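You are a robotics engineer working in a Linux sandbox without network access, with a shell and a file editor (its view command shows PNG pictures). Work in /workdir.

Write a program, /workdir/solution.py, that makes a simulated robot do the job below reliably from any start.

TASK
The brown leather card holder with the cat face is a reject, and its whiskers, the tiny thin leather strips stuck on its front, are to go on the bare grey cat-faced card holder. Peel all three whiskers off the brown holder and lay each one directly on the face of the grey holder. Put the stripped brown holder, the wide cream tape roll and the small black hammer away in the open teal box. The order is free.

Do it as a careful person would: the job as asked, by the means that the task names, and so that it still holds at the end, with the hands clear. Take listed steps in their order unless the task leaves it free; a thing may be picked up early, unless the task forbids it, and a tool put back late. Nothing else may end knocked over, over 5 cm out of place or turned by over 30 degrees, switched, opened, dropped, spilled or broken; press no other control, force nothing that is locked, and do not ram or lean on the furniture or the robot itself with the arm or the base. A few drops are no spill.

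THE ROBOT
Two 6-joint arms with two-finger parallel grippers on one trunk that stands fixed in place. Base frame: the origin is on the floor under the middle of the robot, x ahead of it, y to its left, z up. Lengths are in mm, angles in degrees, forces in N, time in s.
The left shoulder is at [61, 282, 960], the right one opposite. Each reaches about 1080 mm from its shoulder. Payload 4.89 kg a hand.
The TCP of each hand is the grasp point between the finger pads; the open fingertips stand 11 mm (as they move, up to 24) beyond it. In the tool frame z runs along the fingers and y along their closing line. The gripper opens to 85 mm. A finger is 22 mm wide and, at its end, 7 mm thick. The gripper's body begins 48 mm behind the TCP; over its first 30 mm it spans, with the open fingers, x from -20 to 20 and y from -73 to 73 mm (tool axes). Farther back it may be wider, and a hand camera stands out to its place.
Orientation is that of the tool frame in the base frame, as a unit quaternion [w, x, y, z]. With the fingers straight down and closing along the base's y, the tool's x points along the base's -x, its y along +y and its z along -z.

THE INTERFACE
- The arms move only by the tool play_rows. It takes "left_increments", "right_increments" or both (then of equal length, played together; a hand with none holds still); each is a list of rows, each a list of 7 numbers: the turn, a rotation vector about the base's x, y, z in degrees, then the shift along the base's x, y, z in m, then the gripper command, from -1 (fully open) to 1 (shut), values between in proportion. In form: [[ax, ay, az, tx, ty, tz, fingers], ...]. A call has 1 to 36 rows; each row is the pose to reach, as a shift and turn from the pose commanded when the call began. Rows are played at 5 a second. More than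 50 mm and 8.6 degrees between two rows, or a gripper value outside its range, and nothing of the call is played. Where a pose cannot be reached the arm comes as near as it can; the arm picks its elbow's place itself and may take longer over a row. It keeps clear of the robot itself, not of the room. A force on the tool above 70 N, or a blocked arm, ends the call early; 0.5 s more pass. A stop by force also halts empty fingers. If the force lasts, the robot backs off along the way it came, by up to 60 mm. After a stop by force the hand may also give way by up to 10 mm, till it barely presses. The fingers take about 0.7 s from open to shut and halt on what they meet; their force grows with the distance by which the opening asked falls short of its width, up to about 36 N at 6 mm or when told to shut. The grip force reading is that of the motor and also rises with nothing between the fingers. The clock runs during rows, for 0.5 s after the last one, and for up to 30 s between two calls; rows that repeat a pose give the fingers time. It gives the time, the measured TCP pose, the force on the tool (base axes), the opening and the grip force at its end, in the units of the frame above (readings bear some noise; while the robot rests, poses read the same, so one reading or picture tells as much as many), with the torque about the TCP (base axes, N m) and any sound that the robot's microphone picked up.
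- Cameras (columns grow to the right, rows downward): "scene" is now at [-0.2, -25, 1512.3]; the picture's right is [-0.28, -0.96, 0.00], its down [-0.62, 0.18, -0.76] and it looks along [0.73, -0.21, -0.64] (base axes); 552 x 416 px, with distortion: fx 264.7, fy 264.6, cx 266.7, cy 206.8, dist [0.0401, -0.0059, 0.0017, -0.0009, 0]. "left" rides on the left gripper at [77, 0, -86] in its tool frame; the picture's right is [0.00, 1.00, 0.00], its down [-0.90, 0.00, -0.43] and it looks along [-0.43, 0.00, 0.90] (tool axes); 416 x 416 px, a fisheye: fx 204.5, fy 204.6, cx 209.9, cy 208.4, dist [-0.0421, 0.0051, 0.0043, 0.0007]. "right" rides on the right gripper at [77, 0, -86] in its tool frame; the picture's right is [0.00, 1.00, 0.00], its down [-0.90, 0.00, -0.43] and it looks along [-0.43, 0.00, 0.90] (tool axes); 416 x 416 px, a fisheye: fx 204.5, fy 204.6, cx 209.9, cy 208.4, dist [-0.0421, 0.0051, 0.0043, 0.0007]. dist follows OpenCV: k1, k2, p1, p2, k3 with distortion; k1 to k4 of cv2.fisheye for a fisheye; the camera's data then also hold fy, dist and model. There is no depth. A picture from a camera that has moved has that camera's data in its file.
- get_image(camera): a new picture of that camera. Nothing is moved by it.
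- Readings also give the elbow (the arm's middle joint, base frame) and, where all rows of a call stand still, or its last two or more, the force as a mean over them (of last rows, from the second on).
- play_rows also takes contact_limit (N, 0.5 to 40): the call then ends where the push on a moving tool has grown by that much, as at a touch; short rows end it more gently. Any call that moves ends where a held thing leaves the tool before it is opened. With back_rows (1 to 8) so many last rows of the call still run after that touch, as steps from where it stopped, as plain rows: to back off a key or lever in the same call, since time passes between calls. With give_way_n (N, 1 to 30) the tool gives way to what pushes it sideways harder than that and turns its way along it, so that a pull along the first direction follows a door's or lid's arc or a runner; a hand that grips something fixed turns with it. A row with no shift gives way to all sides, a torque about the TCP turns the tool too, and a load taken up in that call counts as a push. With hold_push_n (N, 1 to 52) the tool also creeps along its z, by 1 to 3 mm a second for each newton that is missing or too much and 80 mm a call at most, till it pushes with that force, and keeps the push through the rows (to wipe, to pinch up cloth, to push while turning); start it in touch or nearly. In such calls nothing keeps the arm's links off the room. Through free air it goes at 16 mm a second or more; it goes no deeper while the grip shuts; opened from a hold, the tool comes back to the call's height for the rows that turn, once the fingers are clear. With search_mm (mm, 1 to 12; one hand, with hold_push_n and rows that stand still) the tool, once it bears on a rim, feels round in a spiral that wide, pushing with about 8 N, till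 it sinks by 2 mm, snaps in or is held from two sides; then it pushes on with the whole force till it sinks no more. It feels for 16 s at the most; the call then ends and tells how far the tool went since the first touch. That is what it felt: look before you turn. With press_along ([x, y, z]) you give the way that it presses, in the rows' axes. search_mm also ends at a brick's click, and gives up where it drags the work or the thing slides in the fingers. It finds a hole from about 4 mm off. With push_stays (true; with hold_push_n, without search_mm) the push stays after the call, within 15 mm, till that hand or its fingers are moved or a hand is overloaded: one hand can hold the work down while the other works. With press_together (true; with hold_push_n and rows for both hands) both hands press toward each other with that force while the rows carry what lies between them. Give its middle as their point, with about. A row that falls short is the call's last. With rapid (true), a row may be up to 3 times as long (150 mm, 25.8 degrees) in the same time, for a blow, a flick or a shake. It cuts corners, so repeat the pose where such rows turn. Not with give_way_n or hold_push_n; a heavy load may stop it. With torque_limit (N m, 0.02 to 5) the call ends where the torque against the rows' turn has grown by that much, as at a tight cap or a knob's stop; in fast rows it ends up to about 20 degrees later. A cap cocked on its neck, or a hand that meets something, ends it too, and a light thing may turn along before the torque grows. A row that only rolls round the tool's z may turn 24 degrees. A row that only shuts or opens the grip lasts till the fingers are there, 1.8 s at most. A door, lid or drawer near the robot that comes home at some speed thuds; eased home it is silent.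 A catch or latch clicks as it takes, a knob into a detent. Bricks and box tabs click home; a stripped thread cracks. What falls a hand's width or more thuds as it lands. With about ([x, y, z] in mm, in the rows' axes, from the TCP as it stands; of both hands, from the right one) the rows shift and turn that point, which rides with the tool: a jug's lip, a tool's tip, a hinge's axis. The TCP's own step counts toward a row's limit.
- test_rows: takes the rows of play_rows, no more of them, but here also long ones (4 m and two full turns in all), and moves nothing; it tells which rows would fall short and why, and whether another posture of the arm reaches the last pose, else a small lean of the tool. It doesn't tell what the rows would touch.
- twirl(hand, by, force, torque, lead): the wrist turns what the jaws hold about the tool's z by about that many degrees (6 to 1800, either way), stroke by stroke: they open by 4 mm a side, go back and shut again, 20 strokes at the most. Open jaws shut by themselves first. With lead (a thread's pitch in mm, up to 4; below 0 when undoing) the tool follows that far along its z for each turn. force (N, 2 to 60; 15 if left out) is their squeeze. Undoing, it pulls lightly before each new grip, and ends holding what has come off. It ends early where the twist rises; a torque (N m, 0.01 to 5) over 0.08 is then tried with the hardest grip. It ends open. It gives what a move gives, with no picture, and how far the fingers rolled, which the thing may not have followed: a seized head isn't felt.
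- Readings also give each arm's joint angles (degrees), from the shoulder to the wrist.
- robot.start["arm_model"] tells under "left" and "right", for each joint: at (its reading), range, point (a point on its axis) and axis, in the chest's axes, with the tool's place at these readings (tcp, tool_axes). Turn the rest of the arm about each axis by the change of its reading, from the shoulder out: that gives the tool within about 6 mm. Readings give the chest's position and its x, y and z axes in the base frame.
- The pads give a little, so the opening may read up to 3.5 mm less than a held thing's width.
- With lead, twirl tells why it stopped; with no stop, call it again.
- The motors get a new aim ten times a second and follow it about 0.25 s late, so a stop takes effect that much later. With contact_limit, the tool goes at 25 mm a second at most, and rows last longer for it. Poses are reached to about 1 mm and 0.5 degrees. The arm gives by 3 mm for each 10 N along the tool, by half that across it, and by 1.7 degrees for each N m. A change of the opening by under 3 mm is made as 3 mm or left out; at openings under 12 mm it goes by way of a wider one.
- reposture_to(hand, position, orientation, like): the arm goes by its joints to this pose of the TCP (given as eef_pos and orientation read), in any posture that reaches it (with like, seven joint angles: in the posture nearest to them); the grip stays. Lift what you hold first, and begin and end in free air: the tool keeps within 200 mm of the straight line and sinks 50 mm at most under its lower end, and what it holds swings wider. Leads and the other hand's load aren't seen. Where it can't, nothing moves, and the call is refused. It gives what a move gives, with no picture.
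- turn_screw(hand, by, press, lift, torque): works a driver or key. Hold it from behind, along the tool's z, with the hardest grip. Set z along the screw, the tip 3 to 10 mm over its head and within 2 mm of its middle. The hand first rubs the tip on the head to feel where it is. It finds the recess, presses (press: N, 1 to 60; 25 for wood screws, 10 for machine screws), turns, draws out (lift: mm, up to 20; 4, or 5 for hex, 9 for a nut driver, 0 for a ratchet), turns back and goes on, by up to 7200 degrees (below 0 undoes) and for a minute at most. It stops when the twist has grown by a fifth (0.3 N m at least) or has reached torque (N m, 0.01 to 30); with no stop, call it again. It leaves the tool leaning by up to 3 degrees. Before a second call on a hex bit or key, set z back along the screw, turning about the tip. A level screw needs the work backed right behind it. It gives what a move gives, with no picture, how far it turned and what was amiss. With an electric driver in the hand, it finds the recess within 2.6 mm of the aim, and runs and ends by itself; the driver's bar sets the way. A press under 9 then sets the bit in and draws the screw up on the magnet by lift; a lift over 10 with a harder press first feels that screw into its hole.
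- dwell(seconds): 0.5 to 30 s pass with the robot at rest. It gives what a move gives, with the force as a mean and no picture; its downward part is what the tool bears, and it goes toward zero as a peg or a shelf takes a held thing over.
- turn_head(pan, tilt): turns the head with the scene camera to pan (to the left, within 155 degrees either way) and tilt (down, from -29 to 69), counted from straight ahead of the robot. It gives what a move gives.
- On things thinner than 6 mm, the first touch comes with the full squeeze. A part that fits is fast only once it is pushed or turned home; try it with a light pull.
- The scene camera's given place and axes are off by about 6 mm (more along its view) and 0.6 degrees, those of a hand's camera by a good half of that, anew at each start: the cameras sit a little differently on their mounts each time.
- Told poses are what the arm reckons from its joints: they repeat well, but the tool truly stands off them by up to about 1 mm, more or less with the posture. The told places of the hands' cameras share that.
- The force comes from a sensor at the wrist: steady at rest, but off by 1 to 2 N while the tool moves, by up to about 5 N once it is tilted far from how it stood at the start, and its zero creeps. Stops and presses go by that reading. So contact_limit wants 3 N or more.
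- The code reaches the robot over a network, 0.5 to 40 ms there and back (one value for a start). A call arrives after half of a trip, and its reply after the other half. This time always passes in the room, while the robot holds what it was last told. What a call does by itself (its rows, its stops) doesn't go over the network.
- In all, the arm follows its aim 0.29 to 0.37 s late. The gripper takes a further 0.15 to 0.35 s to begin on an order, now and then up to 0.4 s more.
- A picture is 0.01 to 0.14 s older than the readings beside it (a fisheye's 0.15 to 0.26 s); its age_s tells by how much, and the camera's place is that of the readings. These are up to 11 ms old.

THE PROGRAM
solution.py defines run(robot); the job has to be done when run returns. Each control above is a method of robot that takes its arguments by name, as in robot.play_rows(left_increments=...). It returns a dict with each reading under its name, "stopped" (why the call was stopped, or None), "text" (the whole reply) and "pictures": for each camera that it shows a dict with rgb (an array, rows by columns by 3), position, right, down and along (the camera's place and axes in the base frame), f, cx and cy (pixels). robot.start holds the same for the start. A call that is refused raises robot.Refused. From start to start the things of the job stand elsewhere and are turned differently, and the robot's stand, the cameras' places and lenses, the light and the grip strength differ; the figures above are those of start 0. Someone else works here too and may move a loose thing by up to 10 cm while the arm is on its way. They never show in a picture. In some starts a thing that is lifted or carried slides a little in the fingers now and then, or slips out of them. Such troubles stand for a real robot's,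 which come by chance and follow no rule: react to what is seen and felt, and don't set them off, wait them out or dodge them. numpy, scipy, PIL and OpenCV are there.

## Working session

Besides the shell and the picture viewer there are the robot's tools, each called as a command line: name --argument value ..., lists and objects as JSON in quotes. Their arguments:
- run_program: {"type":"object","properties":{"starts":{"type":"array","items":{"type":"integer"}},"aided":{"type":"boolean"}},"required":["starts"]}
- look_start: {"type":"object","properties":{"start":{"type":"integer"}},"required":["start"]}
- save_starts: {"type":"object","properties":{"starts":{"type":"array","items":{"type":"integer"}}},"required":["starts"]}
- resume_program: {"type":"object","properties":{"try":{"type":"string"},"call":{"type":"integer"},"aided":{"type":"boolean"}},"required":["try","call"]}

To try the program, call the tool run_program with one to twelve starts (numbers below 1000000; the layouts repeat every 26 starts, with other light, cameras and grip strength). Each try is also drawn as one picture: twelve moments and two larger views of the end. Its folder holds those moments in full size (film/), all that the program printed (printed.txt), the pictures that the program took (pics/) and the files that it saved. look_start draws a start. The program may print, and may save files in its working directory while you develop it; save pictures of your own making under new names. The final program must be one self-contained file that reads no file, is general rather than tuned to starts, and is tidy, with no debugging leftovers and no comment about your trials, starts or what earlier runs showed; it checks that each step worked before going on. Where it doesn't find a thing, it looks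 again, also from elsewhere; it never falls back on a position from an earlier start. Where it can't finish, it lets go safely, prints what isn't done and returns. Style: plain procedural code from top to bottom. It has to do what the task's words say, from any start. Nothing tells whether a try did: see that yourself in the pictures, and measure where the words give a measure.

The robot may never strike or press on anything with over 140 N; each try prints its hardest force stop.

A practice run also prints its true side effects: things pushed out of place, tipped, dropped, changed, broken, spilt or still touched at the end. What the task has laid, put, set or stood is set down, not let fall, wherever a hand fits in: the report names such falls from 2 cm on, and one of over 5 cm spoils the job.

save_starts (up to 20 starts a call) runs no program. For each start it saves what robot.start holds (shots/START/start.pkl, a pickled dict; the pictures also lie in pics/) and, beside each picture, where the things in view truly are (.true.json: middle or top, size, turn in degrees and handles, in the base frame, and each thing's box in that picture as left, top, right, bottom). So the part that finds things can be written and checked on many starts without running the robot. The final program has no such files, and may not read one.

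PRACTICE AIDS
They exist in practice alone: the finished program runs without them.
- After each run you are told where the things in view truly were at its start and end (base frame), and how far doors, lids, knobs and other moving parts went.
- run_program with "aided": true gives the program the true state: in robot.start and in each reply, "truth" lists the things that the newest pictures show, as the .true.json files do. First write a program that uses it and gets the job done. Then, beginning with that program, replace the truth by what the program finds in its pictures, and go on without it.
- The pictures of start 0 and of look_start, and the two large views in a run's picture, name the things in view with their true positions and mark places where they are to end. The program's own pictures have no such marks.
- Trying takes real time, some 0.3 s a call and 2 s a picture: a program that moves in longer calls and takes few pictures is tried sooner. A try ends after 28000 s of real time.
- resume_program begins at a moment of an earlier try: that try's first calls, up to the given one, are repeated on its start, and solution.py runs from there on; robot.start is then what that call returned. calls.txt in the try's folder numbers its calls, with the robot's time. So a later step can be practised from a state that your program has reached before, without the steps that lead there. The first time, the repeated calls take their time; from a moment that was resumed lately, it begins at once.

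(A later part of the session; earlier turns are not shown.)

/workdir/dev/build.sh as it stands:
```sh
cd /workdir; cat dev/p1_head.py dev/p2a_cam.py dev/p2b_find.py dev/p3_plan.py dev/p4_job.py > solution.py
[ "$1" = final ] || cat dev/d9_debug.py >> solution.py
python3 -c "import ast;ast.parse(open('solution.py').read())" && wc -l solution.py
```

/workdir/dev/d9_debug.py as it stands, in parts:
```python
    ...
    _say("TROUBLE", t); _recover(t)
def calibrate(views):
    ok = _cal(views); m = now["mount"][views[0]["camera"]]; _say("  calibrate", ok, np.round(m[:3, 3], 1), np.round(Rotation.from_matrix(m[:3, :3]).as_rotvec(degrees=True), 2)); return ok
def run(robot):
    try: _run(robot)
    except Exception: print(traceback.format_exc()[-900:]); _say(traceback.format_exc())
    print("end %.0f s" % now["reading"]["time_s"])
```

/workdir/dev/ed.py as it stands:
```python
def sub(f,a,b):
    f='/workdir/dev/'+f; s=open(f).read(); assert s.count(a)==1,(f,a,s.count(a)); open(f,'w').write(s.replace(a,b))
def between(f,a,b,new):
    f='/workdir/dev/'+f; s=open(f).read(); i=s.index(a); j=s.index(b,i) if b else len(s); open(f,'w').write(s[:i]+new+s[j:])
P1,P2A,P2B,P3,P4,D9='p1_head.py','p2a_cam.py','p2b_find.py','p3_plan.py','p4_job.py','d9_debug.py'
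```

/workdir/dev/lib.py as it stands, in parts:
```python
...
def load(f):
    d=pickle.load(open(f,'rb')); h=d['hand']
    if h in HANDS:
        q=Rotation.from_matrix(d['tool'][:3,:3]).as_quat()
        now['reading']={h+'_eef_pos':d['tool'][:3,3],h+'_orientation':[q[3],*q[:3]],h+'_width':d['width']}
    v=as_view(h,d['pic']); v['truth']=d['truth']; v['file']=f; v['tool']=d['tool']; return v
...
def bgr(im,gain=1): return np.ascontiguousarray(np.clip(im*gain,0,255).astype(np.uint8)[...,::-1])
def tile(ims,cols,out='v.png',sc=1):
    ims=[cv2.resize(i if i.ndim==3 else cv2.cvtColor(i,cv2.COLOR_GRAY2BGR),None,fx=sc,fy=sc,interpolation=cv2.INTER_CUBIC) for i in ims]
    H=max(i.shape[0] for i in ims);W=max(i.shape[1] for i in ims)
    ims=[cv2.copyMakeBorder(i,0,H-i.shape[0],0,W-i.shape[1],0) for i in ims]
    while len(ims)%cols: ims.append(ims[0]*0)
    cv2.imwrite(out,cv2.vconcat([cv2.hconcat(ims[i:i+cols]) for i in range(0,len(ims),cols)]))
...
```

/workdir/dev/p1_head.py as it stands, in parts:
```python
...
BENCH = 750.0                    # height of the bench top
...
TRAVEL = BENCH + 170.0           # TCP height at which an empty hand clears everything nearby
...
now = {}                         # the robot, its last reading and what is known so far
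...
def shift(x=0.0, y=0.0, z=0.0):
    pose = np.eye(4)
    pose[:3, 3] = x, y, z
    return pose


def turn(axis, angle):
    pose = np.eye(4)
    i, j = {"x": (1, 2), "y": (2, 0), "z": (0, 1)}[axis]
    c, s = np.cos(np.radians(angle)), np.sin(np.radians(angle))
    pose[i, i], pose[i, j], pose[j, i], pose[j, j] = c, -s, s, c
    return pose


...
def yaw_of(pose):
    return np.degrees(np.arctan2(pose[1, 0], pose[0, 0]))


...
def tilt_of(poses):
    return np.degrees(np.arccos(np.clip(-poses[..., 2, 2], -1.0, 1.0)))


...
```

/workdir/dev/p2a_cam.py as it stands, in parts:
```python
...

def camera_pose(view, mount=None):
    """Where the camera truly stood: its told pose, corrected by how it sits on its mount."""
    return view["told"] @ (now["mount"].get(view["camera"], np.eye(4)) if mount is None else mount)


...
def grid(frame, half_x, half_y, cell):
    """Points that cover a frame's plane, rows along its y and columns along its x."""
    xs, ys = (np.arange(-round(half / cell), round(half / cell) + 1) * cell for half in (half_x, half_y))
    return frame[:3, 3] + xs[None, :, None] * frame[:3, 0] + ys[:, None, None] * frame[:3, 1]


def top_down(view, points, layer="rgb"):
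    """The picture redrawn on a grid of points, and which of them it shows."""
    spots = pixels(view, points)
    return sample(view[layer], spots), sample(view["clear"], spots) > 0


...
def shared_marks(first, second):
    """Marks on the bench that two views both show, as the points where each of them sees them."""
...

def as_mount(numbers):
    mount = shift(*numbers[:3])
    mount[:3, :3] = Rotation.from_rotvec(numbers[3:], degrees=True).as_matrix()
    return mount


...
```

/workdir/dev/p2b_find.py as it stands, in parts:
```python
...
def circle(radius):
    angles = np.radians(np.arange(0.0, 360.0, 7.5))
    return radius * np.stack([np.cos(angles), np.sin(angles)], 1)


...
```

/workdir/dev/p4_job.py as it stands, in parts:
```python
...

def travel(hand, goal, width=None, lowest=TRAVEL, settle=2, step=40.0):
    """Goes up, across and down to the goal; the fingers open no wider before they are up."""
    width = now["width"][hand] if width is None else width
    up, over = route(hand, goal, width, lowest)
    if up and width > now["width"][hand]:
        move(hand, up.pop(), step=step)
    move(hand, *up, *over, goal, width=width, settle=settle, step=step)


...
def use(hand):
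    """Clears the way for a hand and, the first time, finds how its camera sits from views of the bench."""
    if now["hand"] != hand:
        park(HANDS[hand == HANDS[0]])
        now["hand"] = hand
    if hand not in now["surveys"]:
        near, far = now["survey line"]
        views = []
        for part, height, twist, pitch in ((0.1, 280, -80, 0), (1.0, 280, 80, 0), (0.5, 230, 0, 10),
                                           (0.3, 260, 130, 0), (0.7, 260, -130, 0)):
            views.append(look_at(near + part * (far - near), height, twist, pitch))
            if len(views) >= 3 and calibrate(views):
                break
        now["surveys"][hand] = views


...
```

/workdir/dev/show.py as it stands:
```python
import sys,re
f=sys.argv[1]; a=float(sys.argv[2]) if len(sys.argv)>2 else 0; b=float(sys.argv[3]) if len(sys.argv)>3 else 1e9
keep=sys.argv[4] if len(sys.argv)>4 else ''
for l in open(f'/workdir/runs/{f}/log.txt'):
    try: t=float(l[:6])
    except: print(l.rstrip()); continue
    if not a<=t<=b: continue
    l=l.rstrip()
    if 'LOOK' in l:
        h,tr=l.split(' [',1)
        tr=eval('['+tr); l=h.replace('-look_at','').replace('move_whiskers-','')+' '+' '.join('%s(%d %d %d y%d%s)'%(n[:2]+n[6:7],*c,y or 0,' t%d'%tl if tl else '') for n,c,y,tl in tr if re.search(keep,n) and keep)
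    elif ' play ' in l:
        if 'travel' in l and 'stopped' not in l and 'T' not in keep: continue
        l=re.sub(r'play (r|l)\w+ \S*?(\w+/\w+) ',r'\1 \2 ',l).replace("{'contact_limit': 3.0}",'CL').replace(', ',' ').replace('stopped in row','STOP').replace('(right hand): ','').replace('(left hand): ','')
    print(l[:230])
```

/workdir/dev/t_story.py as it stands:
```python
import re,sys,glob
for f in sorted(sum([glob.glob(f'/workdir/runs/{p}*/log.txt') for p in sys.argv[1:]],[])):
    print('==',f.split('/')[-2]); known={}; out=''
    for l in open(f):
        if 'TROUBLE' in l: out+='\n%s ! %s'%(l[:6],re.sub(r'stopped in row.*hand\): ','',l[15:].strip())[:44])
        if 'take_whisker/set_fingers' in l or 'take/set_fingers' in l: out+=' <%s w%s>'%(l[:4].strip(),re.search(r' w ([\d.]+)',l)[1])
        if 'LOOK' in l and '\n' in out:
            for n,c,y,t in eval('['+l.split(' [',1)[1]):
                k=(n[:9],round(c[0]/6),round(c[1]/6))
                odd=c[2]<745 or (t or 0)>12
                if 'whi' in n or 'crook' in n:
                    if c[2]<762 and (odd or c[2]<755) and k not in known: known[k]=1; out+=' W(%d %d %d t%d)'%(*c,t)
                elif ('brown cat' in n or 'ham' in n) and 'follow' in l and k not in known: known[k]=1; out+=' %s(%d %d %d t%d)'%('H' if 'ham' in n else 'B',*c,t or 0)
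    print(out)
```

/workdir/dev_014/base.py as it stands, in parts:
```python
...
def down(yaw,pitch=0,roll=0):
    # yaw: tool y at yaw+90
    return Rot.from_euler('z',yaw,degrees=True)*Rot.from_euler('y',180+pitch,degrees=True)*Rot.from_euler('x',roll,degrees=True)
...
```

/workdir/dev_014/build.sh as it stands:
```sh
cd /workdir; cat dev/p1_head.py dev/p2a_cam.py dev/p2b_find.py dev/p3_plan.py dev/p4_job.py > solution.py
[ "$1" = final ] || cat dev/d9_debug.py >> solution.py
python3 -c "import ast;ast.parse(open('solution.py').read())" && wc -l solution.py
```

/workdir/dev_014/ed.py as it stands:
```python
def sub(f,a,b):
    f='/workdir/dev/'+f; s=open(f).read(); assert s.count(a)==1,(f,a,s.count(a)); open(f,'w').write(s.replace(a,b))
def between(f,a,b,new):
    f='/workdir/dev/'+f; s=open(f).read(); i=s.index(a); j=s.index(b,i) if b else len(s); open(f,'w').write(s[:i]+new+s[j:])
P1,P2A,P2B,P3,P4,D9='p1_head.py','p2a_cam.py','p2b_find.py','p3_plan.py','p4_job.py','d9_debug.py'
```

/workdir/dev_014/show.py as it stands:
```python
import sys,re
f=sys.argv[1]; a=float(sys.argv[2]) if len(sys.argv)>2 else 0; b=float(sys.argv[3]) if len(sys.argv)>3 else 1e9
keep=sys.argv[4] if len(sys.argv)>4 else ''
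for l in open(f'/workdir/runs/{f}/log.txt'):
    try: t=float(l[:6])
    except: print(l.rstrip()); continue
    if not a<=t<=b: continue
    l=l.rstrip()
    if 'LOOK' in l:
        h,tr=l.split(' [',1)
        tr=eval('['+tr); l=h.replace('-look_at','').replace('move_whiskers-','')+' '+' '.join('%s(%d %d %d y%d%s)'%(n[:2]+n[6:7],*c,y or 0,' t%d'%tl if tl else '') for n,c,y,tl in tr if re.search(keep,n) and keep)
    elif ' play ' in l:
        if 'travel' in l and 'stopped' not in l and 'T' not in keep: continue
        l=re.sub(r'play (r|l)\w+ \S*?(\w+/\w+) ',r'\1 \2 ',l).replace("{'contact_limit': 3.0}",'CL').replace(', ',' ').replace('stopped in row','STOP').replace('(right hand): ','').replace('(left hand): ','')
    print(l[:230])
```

```bash
cd /workdir; sh dev/build.sh; python3 dev/show.py 028_start36 0 180 'none' | grep -v " r \| l " | cut -c1-130 | head -70; echo; python3 dev/show.py 027_start36 0 50 'none' | grep -v " r \| l " | cut -c1-130 | head -40
```

```text
1456 solution.py
   1.5   spot brown holder (541.1 188.5 750.0 y-44) 0.93
   1.5   spot brown holder (541.1 181.5 750.0 y-45) 0.89
   1.5   spot brown holder (537.9 184.8 750.0 y-45) 0.91
   6.3 LOOK 01_get_bearings-locate-follow 
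   6.3   spot brown holder (542.1 183.9 750.0 y-45) 0.93
   6.3   spot box (802.6 104.1 750.0 y41) 0.64
   6.3   spot box (443.9 -15.4 750.0 y39) 0.39
   6.3   spot box (802.9 93.7 750.0 y44) 0.49
  10.5 LOOK 02_get_bearings-use 
  15.6 LOOK 03_get_bearings-use 
  18.7 LOOK 04_get_bearings-use 
  18.7   calibrate True [ 1.6 -0.9 -6.3] [-0.03 -0.02  0.06]
  18.7   spot box (802.6 104.1 750.0 y41) 0.64
  18.7   spot box (440.6 -12.2 750.0 y41) 0.42
  18.7   spot box (802.9 93.7 750.0 y44) 0.49
  18.7   spot box (590.0 96.4 750.0 y45) 0.00
  18.7   spot box (614.4 81.5 750.0 y52) 0.00
  18.7   spot box (805.9 95.8 750.0 y45) 0.90
  18.7   spot box (805.5 94.7 750.0 y45) 0.68
  25.6 LOOK 05_get_bearings-locate-follow 
  25.6   spot box (803.6 94.5 750.0 y45) 0.90
  25.6   spot grey holder (651.7 61.7 750.0 y-59) 0.95
  25.6   spot grey holder (649.9 57.1 750.0 y-59) 0.94
  25.6   spot grey holder (649.9 56.9 750.0 y-59) 0.92
  25.6   spot grey holder (649.5 56.0 750.0 y-59) 0.93
  25.6   spot grey holder (651.4 55.6 750.0 y-58) 0.92
  25.6   spot grey holder (650.0 55.3 750.0 y-59) 0.91
  25.6   spot grey holder (648.2 56.3 750.0 y-59) 0.92
  31.8 LOOK 06_get_bearings-locate-follow 
  31.8   spot grey holder (650.1 56.6 750.0 y-59) 0.73
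  31.8   spot grey holder (650.0 56.8 750.0 y-59) 0.72
  38.5 LOOK 07_get_bearings-locate-follow 
  38.5   spot grey holder (650.0 59.4 750.0 y-59) 0.72
  38.5   spot grey holder (650.0 59.5 750.0 y-59) 0.72
  42.9 LOOK 08_get_bearings-locate 
  42.9   spot grey holder (650.0 57.0 750.0 y-59) 0.93
  47.2 LOOK 09_get_bearings-locate-follow 
  47.2   spot grey holder (650.0 59.4 750.0 y-59) 0.72
  47.2   spot grey holder (650.0 59.5 750.0 y-59) 0.73
  52.4 LOOK 10_get_bearings-locate-follow 
  52.4   spot grey holder (648.9 59.4 750.0 y-59) 0.66
  52.4   spot grey holder (648.9 59.6 750.0 y-59) 0.66
  55.6 LOOK 11_get_bearings-locate 
  55.6   spot grey holder (651.0 59.9 750.0 y-59) 0.94
  58.8 LOOK 12_get_bearings-locate-follow 
  58.8   spot grey holder (649.1 60.0 750.0 y-59) 0.66
  58.8   spot grey holder (649.3 60.0 750.0 y-59) 0.67
  70.4 LOOK 13_get_bearings-locate-follow 
  70.4   spot grey holder (649.1 57.8 750.0 y-59) 0.72
  70.4   spot grey holder (649.2 57.7 750.0 y-59) 0.71
  73.8 LOOK 14_get_bearings-locate 
  73.8   spot grey holder (648.6 57.0 750.0 y-59) 0.93
  77.1 LOOK 15_get_bearings-locate-follow 
  77.1   spot grey holder (649.0 57.9 750.0 y-59) 0.71
  77.1   spot grey holder (649.0 57.7 750.0 y-59) 0.71
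  83.8 LOOK 16_get_bearings-locate-follow 
  83.8   spot grey holder (649.6 57.2 750.0 y-59) 0.68
  83.8   spot grey holder (649.2 57.6 750.0 y-59) 0.67
  88.3 LOOK 17_get_bearings-locate 
  88.3   spot grey holder (938.1 34.7 750.0 y52) 0.64
  91.8 LOOK 18_get_bearings-locate-follow 
  91.8   spot grey holder (952.8 37.5 750.0 y31) 0.54
  91.8   spot grey holder (952.9 37.6 750.0 y31) 0.53
  95.8 LOOK 19_get_bearings-locate 
  95.8   spot grey holder (649.5 58.9 750.0 y-59) 0.92
  99.9 LOOK 20_get_bearings-locate-follow 
  99.9   spot grey holder (650.1 56.8 750.0 y-59) 0.70
  99.9   spot grey holder (650.1 56.8 750.0 y-59) 0.70
 106.6 LOOK 21_get_bearings-locate-follow 
 106.6   spot grey holder (650.2 59.5 750.0 y-59) 0.72

   1.5   spot brown holder (541.1 188.5 750.0 y-44) 0.93
   1.5   spot brown holder (541.1 181.5 750.0 y-45) 0.89
   1.5   spot brown holder (537.9 184.8 750.0 y-45) 0.91
   6.0 LOOK 01_get_bearings-locate-follow 
   6.0   spot brown holder (542.1 183.9 750.0 y-45) 0.93
   6.0   spot box (802.6 104.1 750.0 y41) 0.64
   6.0   spot box (443.9 -15.4 750.0 y39) 0.39
   6.0   spot box (802.9 93.7 750.0 y44) 0.49
   9.9 LOOK 02_get_bearings-use 
  14.8 LOOK 03_get_bearings-use 
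  17.8 LOOK 04_get_bearings-use 
  17.8   calibrate True [ 2.9 -2.1 -2.5] [-0.08 -0.04  0.02]
  17.8   spot box (802.6 104.1 750.0 y41) 0.64
  17.8   spot box (440.8 -11.8 750.0 y40) 0.40
  17.8   spot box (802.9 93.7 750.0 y44) 0.49
  17.8   spot box (589.2 100.5 750.0 y45) 0.00
  17.8   spot box (601.7 106.9 750.0 y42) 0.00
  17.8   spot box (803.1 96.0 750.0 y45) 0.90
  17.8   spot box (802.4 97.4 750.0 y44) 0.68
  23.2 LOOK 05_get_bearings-locate-follow 
  23.2   spot box (803.4 95.3 750.0 y45) 0.86
  23.2   spot grey holder (651.7 61.7 750.0 y-59) 0.95
  23.2   spot grey holder (648.9 56.7 750.0 y-59) 0.94
  23.2   spot grey holder (649.9 56.9 750.0 y-59) 0.92
  23.2   spot grey holder (649.3 58.6 750.0 y-59) 0.95
  23.2   spot grey holder (650.3 57.5 750.0 y-59) 0.94
  23.2   spot grey holder (649.9 57.6 750.0 y-59) 0.95
  23.2   spot grey holder (650.4 57.8 750.0 y-59) 0.95
  28.5 LOOK 06_get_bearings-locate-follow 
  28.5   spot grey holder (650.4 57.9 750.0 y-59) 0.92
  31.1 LOOK 07_s-whiskers_on_grey-locate-follow 
  31.1   spot grey holder (650.6 58.0 750.0 y-59) 0.92
  31.1   strips []
  34.3 LOOK 08_-whiskers_on_brown-locate-follow 
  34.3   spot brown holder (538.1 185.8 750.0 y-45) 0.93
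  40.3 LOOK 09_whiskers_on_brown 
  40.3   still brown holder (538.1 185.8 750.0 y-45) (539.7 184.8 750.0 y-45) 0.85 True
  44.6 LOOK 10_whiskers_on_brown 
  44.6   still brown holder (539.7 184.8 750.0 y-45) (539.3 185.9 750.0 y-45) 0.83 True
  49.5 LOOK 11_whiskers_on_brown 
```

```bash
cd /workdir; cat > /tmp/a.py <<'EOF'
exec(open('/workdir/dev/lib.py').read())
ims=[]
for run in ('028_start36','027_start36'):
    now['mount']={}; V=[load(f) for f in sorted(glob.glob('runs/%s/0[1-7]_*.pkl'%run))]
    print(run,[np.round(camera_pose(v)[:3,3]).tolist() for v in V])
    for idx in ([1,2,3],[0,1,2,3],[0,1,2,3,4],[0,1,2,3,4,5]):
        now['mount']={}; ok=calibrate([V[i] for i in idx]); m=now['mount']['right']; print(idx,ok,m[:3,3],Rotation.from_matrix(m[:3,:3]).as_rotvec(degrees=True))
    now['mount']={}; calibrate(V[1:4])
    for a,b in itertools.combinations(V[1:4],2):
        A,B=shared_marks(a,b); P=grid(shift(620,120,BENCH),280,280,1.25); im=bgr(top_down(a,P)[0]*.5+top_down(b,P)[0]*.5)
        for p,q in zip(A,B):
            u=((p-P[0,0])[:2]/1.25); w=u+(q-p)[:2]*6; cv2.circle(im,u.astype(int).tolist(),2,(0,0,255),-1); cv2.line(im,u.astype(int).tolist(),w.astype(int).tolist(),(0,255,255),1)
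        ims.append(im); print(len(A),end=' ')
    print()
tile(ims,3)
EOF
python3 /tmp/a.py; grep -h "calibrate" runs/02[578]*/log.txt | cut -c8-80 | paste - - - | head -30
```

```text
028_start36 [[497.0, 177.0, 1011.0], [531.0, 212.0, 1031.0], [772.0, 12.0, 1031.0], [584.0, 107.0, 982.0], [704.0, 69.0, 1041.0], [627.0, 55.0, 900.0], [663.0, 34.0, 901.0]]
[1, 2, 3] True [ 1.6  -0.9  -6.27] [-0.03 -0.02  0.06]
[0, 1, 2, 3] True [ 1.93 -1.32 -3.72] [0.02 0.02 0.3 ]
[0, 1, 2, 3, 4] True [ 3.22 -1.73 -2.2 ] [ 0.   -0.11 -0.  ]
[0, 1, 2, 3, 4, 5] True [ 2.97 -2.   -2.29] [-0.06 -0.07 -0.01]
71 71 64 
027_start36 [[497.0, 177.0, 1011.0], [530.0, 212.0, 1030.0], [771.0, 12.0, 1031.0], [584.0, 107.0, 981.0], [701.0, 68.0, 1041.0], [627.0, 54.0, 901.0], [625.0, 50.0, 901.0]]
[1, 2, 3] True [ 2.86 -2.07 -2.52] [-0.08 -0.04  0.02]
[0, 1, 2, 3] True [ 2.9  -1.9  -2.88] [-0.03 -0.07  0.09]
[0, 1, 2, 3, 4] True [ 2.79 -1.8  -2.8 ] [-0.02 -0.05  0.05]
[0, 1, 2, 3, 4, 5] True [ 2.71 -2.04 -2.77] [-0.06 -0.04  0.04]
81 77 67 
  calibrate True [ 2.8 -1.3 -0.3] [ 0.06 -0.09  0.12]	  calibrate True [ 2.4 -1.4  0.7] [0.   0.02 0.  ]	  calibrate True [ 3.9 -0.7  2. ] [0.23 0.19 0.07]
  calibrate True [0.1 1.7 1.2] [-0.43  0.29 -0.16]	  calibrate True [-0.4  1.4  0.8] [-0.52  0.38 -0.31]	  calibrate True [5.6 3.8 4.1] [-0.19  0.1   0.11]
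  calibrate True [5.  3.1 4. ] [-0.36  0.22 -0.06]	  calibrate True [-0.5 -0.6 -5.1] [-0.09  0.02  0.13]	  calibrate True [-0.7 -1.3 -4.6] [-0.24  0.09  0.12]
  calibrate True [-1.2 -3.5  5.4] [0.08 0.2  0.14]	  calibrate True [-1.4 -4.2  6. ] [-0.04  0.26  0.07]	  calibrate True [-3.2 -1.9  0.2] [-0.04  0.18 -0.38]
  calibrate True [-3.2 -2.8 -0. ] [-0.22  0.18 -0.45]	  calibrate True [1.2 4.  7.4] [-0.04 -0.07  0.09]	  calibrate True [ 2.5 -0.9  1. ] [-0.27 -0.11  0.36]
  calibrate True [ 2.  -1.3  1.5] [-0.36 -0.    0.26]	  calibrate True [-4.3  1.9  3.5] [-0.42 -0.11  0.04]	  calibrate True [-4.8  1.2  4.3] [-0.56  0.03 -0.03]
  calibrate True [ 3.6 -1.6  1.5] [-0.16  0.35  0.36]	  calibrate True [ 3.  -2.   2.7] [-0.24  0.49  0.25]	  calibrate True [ 5.  -3.4 -5.6] [-0.    0.41  0.18]
  calibrate True [ 4.7 -4.5 -4.2] [-0.21  0.52  0.11]	  calibrate True [ 2.9 -2.1 -2.5] [-0.08 -0.04  0.02]	  calibrate True [ 2.5 -2.7 -2.5] [-0.21  0.02 -0.02]
  calibrate True [-0.7  0.1  6.6] [-0.06 -0.25  0.03]	  calibrate True [-1.  -2.1 -0.6] [ 0.08  0.1  -0.08]	  calibrate True [-1.8 -2.5 -0.2] [-0.03  0.26 -0.17]
  calibrate True [-1.8 -0.6 -3.3] [-0.16 -0.29  0.43]	  calibrate True [ 2.8 -3.9  6.6] [-0.27  0.08 -0.17]	  calibrate True [ 2.  -4.2  7.2] [-0.36  0.25 -0.32]
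  calibrate True [-4.6 -1.6  2.6] [-0.15 -0.32  0.43]	  calibrate True [ 0.  -1.3  2.2] [-0.2   0.44 -0.2 ]	  calibrate True [-0.1 -2.6  3.2] [-0.49  0.49 -0.33]
  calibrate True [ 0.  -2.8  3.1] [-0.49  0.48 -0.25]	  calibrate True [ 3.5  6.3 -3.8] [-0.16  0.02  0.24]	  calibrate True [-1.3  0.7  1.6] [-0.05  0.3  -0.04]
  calibrate True [-1.   0.2  3.5] [-0.06  0.32  0.2 ]	  calibrate True [-1.2  0.   2.9] [-0.14  0.33  0.07]	  calibrate True [1.8 0.2 0.6] [ 0.14 -0.24 -0.16]
  calibrate True [-1.2 -3.6  5.4] [0.05 0.19 0.1 ]	  calibrate True [-1.3 -4.   5.8] [-0.04  0.23  0.05]	  calibrate True [-1.5 -4.   5.7] [-0.04  0.25  0.05]
  calibrate True [-3.4 -1.6 -0. ] [ 0.01  0.2  -0.4 ]	  calibrate True [-3.2 -2.8 -0.1] [-0.23  0.2  -0.49]	  calibrate True [-3.3 -2.7 -0.2] [-0.21  0.2  -0.45]
  calibrate True [1.5 3.9 6.9] [-0.05 -0.13  0.22]	  calibrate True [ 1.6 -0.9 -6.3] [-0.03 -0.02  0.06]	
```

View /workdir/v.png

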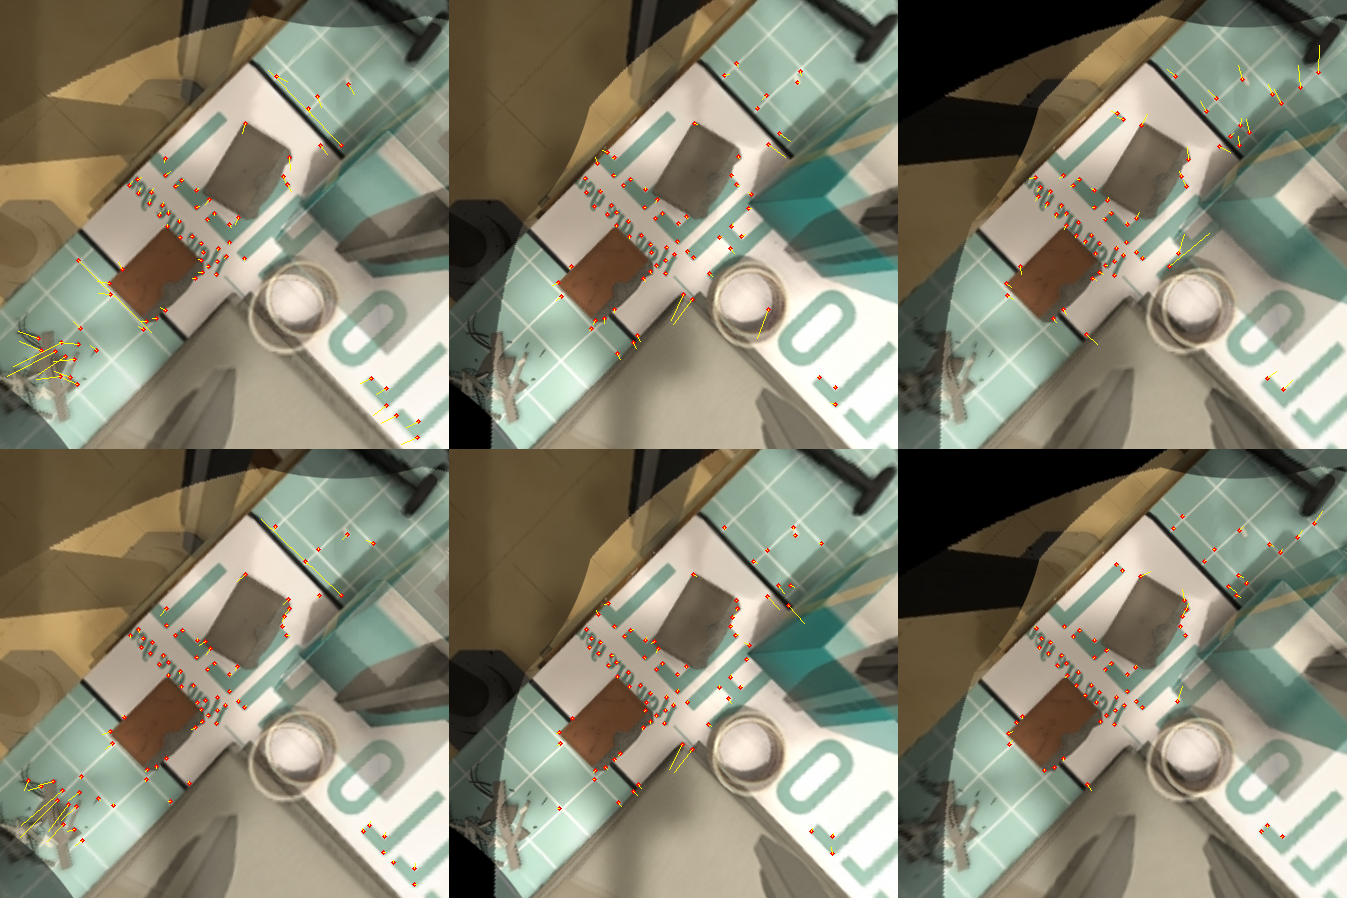

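```bash
cd /workdir; for r in 028_start36 027_start36; do head -24 runs/$r/log.txt | grep "play\|LOOK" | cut -c1-210; done; cat > /tmp/a.py <<'EOF'
exec(open('/workdir/dev/lib.py').read())
for run in ('028_start36','027_start36'):
    for f in sorted(glob.glob('runs/%s/0[1-6]_*.pkl'%run)):
        d=pickle.load(open(f,'rb')); v=load(f); rel=np.linalg.inv(d['tool'])@v['told']
        print(run,d['pic'].get('age_s'),rel[:3,3],Rotation.from_matrix(rel[:3,:3]).as_rotvec(degrees=True),'yaw %.2f tilt %.2f'%(yaw_of(d['tool']),tilt_of(d['tool'])))
print(d['pic'].keys())
EOF
python3 /tmp/a.py
```

```text
   1.5 play left get_bearings/park/travel 4  [530.1, 500.0, 1149.8] goal [530.0, 500.0, 1150.0] tilt 0 F [0.1, 0.0, -0.1] T [0.01, 0.03, 0.0] w 85.1  
   6.3 play right get_bearings/locate/follow/look_at/travel 11  [571.1, 196.3, 924.0] goal [571.2, 196.6, 924.0] tilt 0 F [-0.2, -0.4, 0.2] T [0.05, -0.03, 0.0] w 85.1  
   6.3 LOOK 01_get_bearings-locate-follow-look_at [('crooked b', [544.0, 153.0, 756.0], 3.0, 0), ('cat card ', [650.0, 58.0, 753.0], -59.0, 0), ('brown whi', [522.0, 205.0, 756.0], -67.0, 0), ('brown whi', [508
  10.5 play right get_bearings/use/look_at/travel 11  [584.6, 157.3, 944.2] goal [584.5, 157.3, 944.0] tilt 0 F [-0.2, 0.1, -0.4] T [-0.01, -0.01, -0.01] w 85.1  
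  10.5 LOOK 02_get_bearings-use-look_at [('cat card ', [650.0, 58.0, 753.0], -59.0, 0), ('brown whi', [522.0, 205.0, 756.0], -67.0, 0), ('brown whi', [508.0, 191.0, 756.0], 157.0, 0), ('brown cat', [538.0, 185.
  15.6 play right get_bearings/use/look_at/travel 21  [771.9, 102.0, 958.9] goal [771.5, 102.4, 958.7] tilt 10 F [-0.3, -0.2, 0.7] T [0.0, -0.05, -0.02] w 85.1  
  15.6 LOOK 03_get_bearings-use-look_at [('cat card ', [650.0, 58.0, 753.0], -59.0, 0), ('brown cat', [538.0, 185.0, 753.0], -45.0, 0), ('double-si', [702.0, 214.0, 762.0], -45.0, 3), ('small ham', [802.0, -140
  18.7 play right get_bearings/use/look_at/travel 12  [662.5, 152.4, 909.1] goal [662.9, 152.3, 908.7] tilt 10 F [-0.2, -0.1, 0.0] T [0.01, -0.02, 0.01] w 85.1  
  18.7 LOOK 04_get_bearings-use-look_at [('crooked b', [544.0, 153.0, 756.0], 3.0, 0), ('cat card ', [650.0, 58.0, 753.0], -59.0, 0), ('brown whi', [522.0, 205.0, 756.0], -67.0, 0), ('brown whi', [508.0, 191.0,
   1.5 play left get_bearings/park/travel 4  [530.1, 500.0, 1149.8] goal [530.0, 500.0, 1150.0] tilt 0 F [0.1, 0.0, -0.1] T [0.01, 0.03, 0.0] w 85.1  
   6.0 play right get_bearings/locate/follow/look_at/travel 11  [571.1, 196.6, 923.9] goal [571.2, 196.6, 924.0] tilt 0 F [-0.3, -0.1, 0.0] T [0.02, -0.04, -0.01] w 85.1  
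   6.0 LOOK 01_get_bearings-locate-follow-look_at []
   9.9 play right get_bearings/use/look_at/travel 11  [584.4, 156.9, 944.0] goal [584.6, 157.3, 944.0] tilt 0 F [-0.4, 0.4, 0.2] T [-0.06, -0.04, 0.0] w 85.1  
   9.9 LOOK 02_get_bearings-use-look_at []
  14.8 play right get_bearings/use/look_at/travel 21  [771.4, 101.9, 958.4] goal [771.6, 102.4, 958.7] tilt 10 F [-0.7, -0.1, 0.4] T [-0.02, -0.1, -0.03] w 85.1  
  14.8 LOOK 03_get_bearings-use-look_at []
  17.8 play right get_bearings/use/look_at/travel 12  [662.3, 151.9, 908.4] goal [662.9, 152.3, 908.7] tilt 10 F [-0.3, 0.1, 0.4] T [-0.01, -0.04, -0.01] w 85.1  
  17.8 LOOK 04_get_bearings-use-look_at []
028_start36 0.174 [ 76.65   0.61 -86.85] [-19.96 -20.06  88.45] yaw -164.94 tilt 0.11
028_start36 0.157 [ 76.71   0.43 -86.9 ] [-19.94 -20.01  88.53] yaw 134.97 tilt 0.16
028_start36 0.169 [ 76.52  -0.27 -86.77] [-20.01 -19.96  88.4 ] yaw -89.93 tilt 9.98
028_start36 0.178 [ 76.43   0.02 -86.76] [-20.01 -20.08  88.43] yaw -149.86 tilt 9.85
028_start36 0.179 [ 76.63   0.22 -86.73] [-19.96 -20.01  88.4 ] yaw -164.89 tilt 9.94
028_start36 0.168 [ 76.52  -0.04 -86.71] [-20.1  -19.97  88.36] yaw -164.94 tilt 0.26
027_start36 0.161 [ 76.65   0.33 -86.8 ] [-20.05 -20.    88.38] yaw -164.94 tilt 0.00
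027_start36 0.183 [ 76.9   0.2 -86.8] [-20.04 -20.02  88.36] yaw 135.08 tilt 0.32
027_start36 0.172 [ 76.4    0.06 -86.9 ] [-19.94 -20.05  88.37] yaw -90.25 tilt 9.82
027_start36 0.151 [ 76.3    0.03 -86.94] [-19.93 -20.    88.46] yaw -149.97 tilt 9.85
027_start36 0.18 [ 76.67   0.44 -86.73] [-19.95 -20.13  88.44] yaw -164.76 tilt 10.07
027_start36 0.162 [ 76.56   0.09 -86.57] [-20.05 -20.09  88.33] yaw -164.94 tilt 0.16
dict_keys(['position', 'right', 'down', 'along', 'f', 'cx', 'cy', 'fy', 'dist', 'model', 'age_s', 'rgb'])
```

```bash
cd /workdir; cat > dev/t_cal3.py <<'EOF'
exec(open('/workdir/dev/lib.py').read())
cv2.setNumThreads(1)
def cal2(views,sig=(0.3,0.3,0.3,0.12,0.12,0.12),passes=(3.0,0.8)):
    numbers,camera=np.zeros(6+6*len(views)),views[0]['camera']
    for slack in passes:
        rays=[(i,(marks-camera_pose(views[i])[:3,3])@camera_pose(views[i])[:3,:3]) for pair in itertools.combinations(range(len(views)),2) for i,marks in zip(pair,shared_marks(*[views[i] for i in pair]))]
        def gaps(numbers):
            poses=[camera_pose(v,as_mount(numbers[:6]+own)) for v,own in zip(views,numbers[6:].reshape(-1,6))]; ends=[]
            for i,local in rays:
                pose=poses[i]; down=local@pose[:3,:3].T; ends.append(pose[:2,3]+down[:,:2]*(BENCH-pose[2,3])/down[:,2:])
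            return np.concatenate(ends[::2])-np.concatenate(ends[1::2])
        def misfits(numbers):
            gap=gaps(numbers); damped=gap/np.sqrt(1+np.sum(gap**2,1,keepdims=True)/slack**2)
            return np.r_[damped.ravel(),numbers/np.r_[(2.5,2.5,5.0,.3,.3,.3),np.tile(sig,len(views))]]
        numbers=least_squares(misfits,numbers).x; now['mount'][camera]=as_mount(numbers[:6])
    return numbers.reshape(-1,6),np.median(np.linalg.norm(gaps(numbers),axis=1))
if __name__=='__main__':
  for run in ('028_start36','027_start36'):
    now['mount']={}; V=[load(f) for f in sorted(glob.glob('runs/%s/0[1-9]_*.pkl'%run))]
    print(run); print(*cal2(V)); now['mount']={}; print(*cal2(V[1:4]))
EOF
timeout 500 python3 dev/t_cal3.py
```

```text
028_start36
[[ 2.78 -1.47 -2.3   0.01 -0.03 -0.01]
 [-0.21 -0.07  0.06  0.02  0.01 -0.09]
 [ 0.26  0.12 -0.11  0.03 -0.01 -0.06]
 [ 0.54  0.16  0.23 -0.03 -0.09  0.34]
 [-0.02 -0.08 -0.12 -0.02  0.06 -0.03]
 [-0.08  0.04 -0.04 -0.06  0.02 -0.02]
 [ 0.04 -0.02  0.02  0.06  0.   -0.06]
 [-0.13 -0.02  0.12  0.02 -0.01 -0.04]
 [-0.16 -0.09 -0.16 -0.05  0.03  0.01]
 [-0.2  -0.05 -0.01  0.02 -0.02 -0.05]] 0.36257863235157284
[[ 2.31 -0.99 -4.15 -0.01  0.   -0.06]
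 [ 0.07  0.01 -0.04  0.03  0.03 -0.13]
 [ 0.05  0.09 -0.05 -0.   -0.1   0.22]
 [-0.09 -0.11  0.08 -0.03  0.07 -0.1 ]] 0.307370879289931
027_start36
[[ 2.36 -1.73 -2.53  0.02 -0.01 -0.07]
 [-0.09 -0.09 -0.03  0.02 -0.01 -0.04]
 [ 0.1   0.21 -0.2  -0.03  0.    0.01]
 [ 0.19  0.11 -0.15 -0.02  0.02  0.  ]
 [ 0.12 -0.09 -0.05 -0.01  0.02  0.03]
 [ 0.09  0.09 -0.14 -0.01  0.01  0.06]
 [-0.   -0.04  0.01  0.05 -0.01  0.  ]
 [ 0.09 -0.12  0.3   0.08 -0.02  0.01]
 [-0.38  0.16  0.17 -0.06 -0.03 -0.03]
 [-0.09 -0.26  0.08 -0.02  0.02 -0.05]] 0.2749280438481364
[[ 2.7  -1.78 -2.39 -0.07  0.01 -0.06]
 [ 0.05  0.03  0.    0.03  0.02  0.02]
 [-0.01  0.06 -0.03 -0.02 -0.04 -0.03]
 [-0.01 -0.11  0.03 -0.02  0.02  0.01]] 0.31201050886599263
```

```bash
cd /workdir; for f in runs/02[15678]*/log.txt; do grep -A1 "LOOK.*get_bearings-locate-follow" $f | grep "spot grey" | head -1 | awk '{printf "%s ", $NF}'; done; echo; cat > dev/t_cal4.py <<'EOF'
__name__='x'
exec(open('/workdir/dev/t_cal3.py').read())
k=int(sys.argv[1])
for run in sorted(glob.glob('runs/02[578]_*'))[k::2]:
    now['mount']={}; F=sorted(glob.glob(run+'/0[1-9]_*.pkl')+glob.glob(run+'/1[01]_*.pkl')); V=[load(f) for f in F]; V=[v for v in V if v['camera']=='right']
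    ref,_=cal2(V[:6]+V[8:]); out=run[5:]+' z %.1f'%ref[0,2]+' twist err '+str(ref[1:,5].round(2))
    for name,fn in (('old3',lambda:calibrate(V[1:4])),('new3',lambda:cal2(V[1:4])),('new4',lambda:cal2(V[0:4]))):
        now['mount']={}; fn(); d=now['mount']['right'][:3,3]-ref[0,:3]; out+=' %s %.1f %.1f'%(name,np.hypot(*d[:2]),d[2])
    print(out,flush=True)
EOF
export OMP_NUM_THREADS=1; (timeout 560 python3 dev/t_cal4.py 0 & timeout 560 python3 dev/t_cal4.py 1; wait) | sort
```

```text
0.91 0.93 0.91 0.92 0.92 0.90 0.93 0.92 0.92 0.90 0.90 0.91 0.88 0.91 0.93 0.91 0.90 0.91 0.93 0.88 0.93 0.89 0.92 0.93 0.93 0.90 0.90 0.93 0.90 0.73 
025_start26 z 0.7 twist err [-0.01  0.04 -0.02  0.03  0.02 -0.   -0.   -0.05 -0.01] old3 0.2 -1.0 new3 0.2 -0.8 new4 0.5 -0.1
025_start27 z 0.9 twist err [-0.02  0.02  0.03 -0.01  0.03  0.02 -0.02 -0.12  0.03] old3 0.2 0.3 new3 0.6 -0.5 new4 0.6 -0.5
025_start28 z 4.2 twist err [-0.01  0.05  0.01  0.01  0.04 -0.01 -0.01 -0.07 -0.02] old3 0.5 -0.0 new3 0.4 -1.1 new4 0.5 0.0
025_start29 z -4.2 twist err [-0.03  0.06  0.05  0.02  0.02  0.03 -0.03 -0.05 -0.05] old3 0.5 -0.9 new3 0.8 1.3 new4 0.6 -0.5
025_start30 z 6.3 twist err [-0.08  0.04  0.06  0.    0.04  0.01 -0.01 -0.09  0.04] old3 0.4 -0.9 new3 0.5 -1.4 new4 0.3 -0.5
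025_start31 z 0.1 twist err [-0.04 -0.02  0.07  0.    0.08 -0.01 -0.08 -0.09  0.01] old3 0.5 0.0 new3 1.3 0.3 new4 0.9 -0.1
027_start32 z 1.1 twist err [-0.04  0.07 -0.03  0.01  0.05 -0.02 -0.02 -0.03  0.03] old3 0.3 -0.1 new3 0.7 -1.2 new4 0.3 -0.0
027_start33 z 4.8 twist err [ 0.01  0.03  0.01 -0.    0.03  0.02 -0.02 -0.06 -0.05] old3 0.4 -1.3 new3 0.6 -1.6 new4 0.5 -0.7
027_start34 z 2.6 twist err [-0.02  0.05  0.   -0.02  0.06 -0.03  0.05 -0.06 -0.  ] old3 0.5 -1.1 new3 0.5 -1.4 new4 0.3 -0.1
027_start35 z -4.0 twist err [-0.05  0.04  0.03  0.03  0.04 -0.   -0.03 -0.04 -0.02] old3 0.4 -1.6 new3 0.5 -1.1 new4 0.5 -0.7
027_start36 z -2.5 twist err [-0.02  0.02  0.    0.03  0.07  0.   -0.07 -0.03  0.01] old3 0.2 -0.0 new3 0.3 0.1 new4 0.5 -0.1
027_start37 z -0.4 twist err [-0.02  0.09 -0.04 -0.02  0.01  0.01  0.04 -0.07 -0.01] old3 0.5 -0.3 new3 0.5 -1.1 new4 0.6 -0.7
028_start11 z 6.5 twist err [-0.04  0.07 -0.08  0.01  0.05 -0.01  0.02 -0.06 -0.  ] old3 0.9 0.1 new3 0.4 -1.9 new4 0.5 -0.8
028_start16 z 3.1 twist err [-0.04  0.05 -0.02  0.02  0.01 -0.   -0.07 -0.03  0.03] old3 0.8 -0.9 new3 0.9 -1.7 new4 0.7 -0.9
028_start17 z 2.9 twist err [-0.03  0.06 -0.09  0.01  0.03 -0.02  0.02  0.03 -0.02] old3 0.7 -1.4 new3 0.1 -1.0 new4 0.5 0.0
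028_start30 z 6.3 twist err [-0.03 -0.    0.07  0.01  0.04 -0.01 -0.01 -0.09  0.04] old3 0.3 -0.8 new3 0.4 -1.4 new4 0.3 -0.7
028_start31 z 0.3 twist err [-0.07  0.    0.09 -0.    0.07  0.01 -0.1  -0.08  0.01] old3 0.8 -0.3 new3 1.2 -0.1 new4 0.8 -0.8
028_start36 z -2.3 twist err [-0.08 -0.06  0.38 -0.04 -0.04 -0.07 -0.03 -0.05 -0.03] old3 1.4 -4.0 new3 0.8 -1.8 new4 0.4 -1.3
```

```bash
cd /workdir; cat > /tmp/e.py <<'EOF'
exec(open('dev/ed.py').read())
between(P2A,'def calibrate(',None,'''def calibrate(views):
    """Finds how a hand's camera sits on its mount, so that its views agree on the marks of the bench.

    Each view may also be turned by a hair from its told pose. Tells whether enough marks agree.
    """
    spread = np.r_[2.5, 2.5, 5.0, 0.3, 0.3, 0.3, np.full(3 * len(views), 0.12)]
    numbers = np.zeros(len(spread))
    for slack in (3.0, 0.8):
        rays = [(i, (marks - camera_pose(views[i])[:3, 3]) @ camera_pose(views[i])[:3, :3])
                for pair in itertools.combinations(range(len(views)), 2)
                for i, marks in zip(pair, shared_marks(views[pair[0]], views[pair[1]]))]
        numbers = least_squares(mount_misfits, numbers, args=(views, rays, slack, spread)).x
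        now["mount"][views[0]["camera"]] = as_mount(numbers[:3], numbers[3:6])
    return np.sum(np.linalg.norm(mark_gaps(numbers, views, rays), axis=1) < 1.0) >= 100
''')
between(P2A,'def as_mount(','def calibrate(','''def as_mount(offset, spin):
    mount = shift(*offset)
    mount[:3, :3] = Rotation.from_rotvec(spin, degrees=True).as_matrix()
    return mount


def mark_gaps(numbers, views, rays):
    """How far apart pairs of rays meet the bench; the numbers hold the mount's offset and turn, and each view's turn."""
    poses = [view["told"] @ as_mount(numbers[:3], numbers[3:6] + own)
             for view, own in zip(views, numbers[6:].reshape(-1, 3))]
    ends = []
    for i, local in rays:
        down = local @ poses[i][:3, :3].T
        ends.append(poses[i][:2, 3] + down[:, :2] * (BENCH - poses[i][2, 3]) / down[:, 2:])
    return np.concatenate(ends[::2]) - np.concatenate(ends[1::2])


def mount_misfits(numbers, views, rays, slack, spread):
    gaps = mark_gaps(numbers, views, rays)
    return np.r_[(gaps / np.sqrt(1.0 + np.sum(gaps ** 2, 1, keepdims=True) / slack ** 2)).ravel(), numbers / spread]


''')
sub(P2A,'''def camera_pose(view, mount=None):''','def camera_pose(view):')
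sub(P2A,'''(now["mount"].get(view["camera"], np.eye(4)) if mount is None else mount)''','''now["mount"].get(view["camera"], np.eye(4))''')
sub(P4,'''                                           (0.3, 260, 130, 0), (0.7, 260, -130, 0)):''','''                                           (0.2, 200, -40, 0), (0.7, 260, -130, 0), (0.3, 260, 130, 0)):''')
sub(P4,'len(views) >= 3 and calibrate','len(views) >= 4 and calibrate')
sub(P4,'def travel(hand, goal, width=None, lowest=TRAVEL, settle=2, step=40.0):','def travel(hand, goal, width=None, lowest=TRAVEL, settle=3, step=40.0):')
EOF
python3 /tmp/e.py; cat > dev/t_cal4.py <<'EOF'
exec(open('/workdir/dev/lib.py').read())
k=int(sys.argv[1]); cv2.setNumThreads(1)
_g=mark_gaps
def mark_gaps(*a):
    now['g']=_g(*a); return now['g']
for run in sorted(glob.glob('runs/02[78]_*'))[k::2]:
    now['mount']={}; F=sorted(glob.glob(run+'/0[1-9]_*.pkl')+glob.glob(run+'/1[01]_*.pkl')); V=[load(f) for f in F]; V=[v for v in V if v['camera']=='right']
    out=run[5:]
    for W in (V[:4],V[:4]+V[8:]):
        t=time.time(); ok=calibrate(W); out+=' %s %s n%d %.1fs'%(ok,now['mount']['right'][:3,3].round(1),(np.linalg.norm(now['g'],axis=1)<1).sum(),time.time()-t)
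    print(out,flush=True)
EOF
export OMP_NUM_THREADS=1; (timeout 560 python3 dev/t_cal4.py 0 & timeout 560 python3 dev/t_cal4.py 1; wait) | sort; python3 dev/t_story.py 028 | cut -c1-250
```

```text
027_start32 True [ 2.5 -0.8  1.2] n357 1.5s True [ 2.3 -1.   1.1] n537 5.6s
027_start33 True [-4.2  1.8  3.8] n350 2.1s True [-4.4  1.5  4.5] n519 5.1s
027_start34 True [ 3.1 -1.3  2.4] n332 1.2s True [ 3.  -1.6  2.4] n515 4.0s
027_start35 True [ 4.9 -3.3 -4.8] n322 1.6s True [ 4.8 -3.9 -4.1] n488 4.3s
027_start36 True [ 2.6 -1.8 -2.8] n374 1.3s True [ 2.6 -2.3 -2.6] n637 4.3s
027_start37 True [-1.5 -1.6 -1.1] n365 1.2s True [-1.6 -2.1 -0.7] n551 4.2s
028_start11 True [ 2.4 -3.7  5.9] n345 1.2s True [ 1.9 -3.9  6.6] n514 4.5s
028_start16 True [ 0.7 -1.4  2.8] n340 1.3s True [ 0.1 -2.2  2.9] n595 5.3s
028_start17 True [-0.5  0.9  2.8] n333 1.9s True [-0.6  0.4  2.7] n626 6.3s
028_start30 True [-1.3 -3.6  5.7] n281 1.7s True [-1.3 -3.9  6.1] n415 5.4s
028_start31 True [-2.6 -2.  -0.7] n320 1.9s True [-3.  -2.3 -0.1] n514 4.6s
028_start36 True [ 2.8 -1.3 -3.6] n371 1.8s True [ 2.8 -1.7 -2.4] n953 4.5s
== 028_start11
 <68 w25.8> <139 w8.4> <143 w3.4> <214 w25.8>
 258.4 ! the held thing left the tool; the commanded  W(766 -44 754 t162) B(646 78 753 t0) H(963 -214 758 t0) <284 w58.9>
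 289.1 ! the held thing left the tool; the commanded  B(901 1 757 t0) <347 w6.8> <399 w14.8>
 461.6 ! the held thing left the tool; the commanded  H(966 -202 758 t0)
 473.9 ! the hammer was moved H(936 -290 758 t0) <492 w15.2> H(916 -12 802 t30)
== 028_start16
 <69 w26.0> <155 w26.0>
 166.7 ! the held thing left the tool; the commanded  B(539 185 753 t0) H(824 -154 758 t0) <209 w26.0> <283 w26.0> <342 w58.8>
 348.3 ! the held thing left the tool; the commanded  B(639 164 764 t16) <519 w6.8> B(640 164 761 t10) <564 w0.0>
 564.8 ! the brown holder is not between the fingers B(942 322 752 t177) <614 w74.8> B(810 100 775 t178) <672 w12.0>
 695.5 ! the held thing left the tool; the commanded  H(774 -105 758 t0) <722 w15.2> B(814 106 787 t145) H(818 94 804 t36)
== 028_start17
 <67 w26.1> <136 w26.1>
 157.8 ! the held thing left the tool; the commanded  B(538 185 753 t0) H(818 -136 758 t0) <199 w26.1> <275 w26.1> <333 w58.7>
 337.2 ! the held thing left the tool; the commanded  B(808 115 757 t0) <369 w6.3> <427 w15.2> H(816 93 816 t28)
== 028_start30
 <72 w26.0> <151 w26.0> <224 w26.0>
 246.7 ! the held thing left the tool; the commanded  W(651 -13 752 t0) B(610 43 753 t0) H(944 -326 758 t0) <295 w6.5> <299 w2.9> <329 w58.8>
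 332.1 ! the held thing left the tool; the commanded  B(618 36 753 t0) <351 w58.8> B(879 -45 757 t0) <384 w6.8> <432 w12.0>
 459.9 ! the held thing left the tool; the commanded  H(930 -279 758 t180) <490 w15.1> B(878 -44 757 t0) H(887 -45 806 t145)
== 028_start31
 <69 w26.0> <137 w26.0>
 173.0 ! the held thing left the tool; the commanded  W(695 26 752 t0) B(645 80 753 t0) H(941 -238 758 t0) W(659 -35 752 t0) <216 w26.0>
 242.6 ! the held thing left the tool; the commanded  <266 w26.0> <297 w58.9>
 301.3 ! the held thing left the tool; the commanded  B(802 2 789 t66) <413 w6.5> <536 w15.2>
 553.2 ! the held thing left the tool; the commanded  H(932 -230 758 t0) <571 w14.9> H(909 -1 797 t29)
== 028_start36
```

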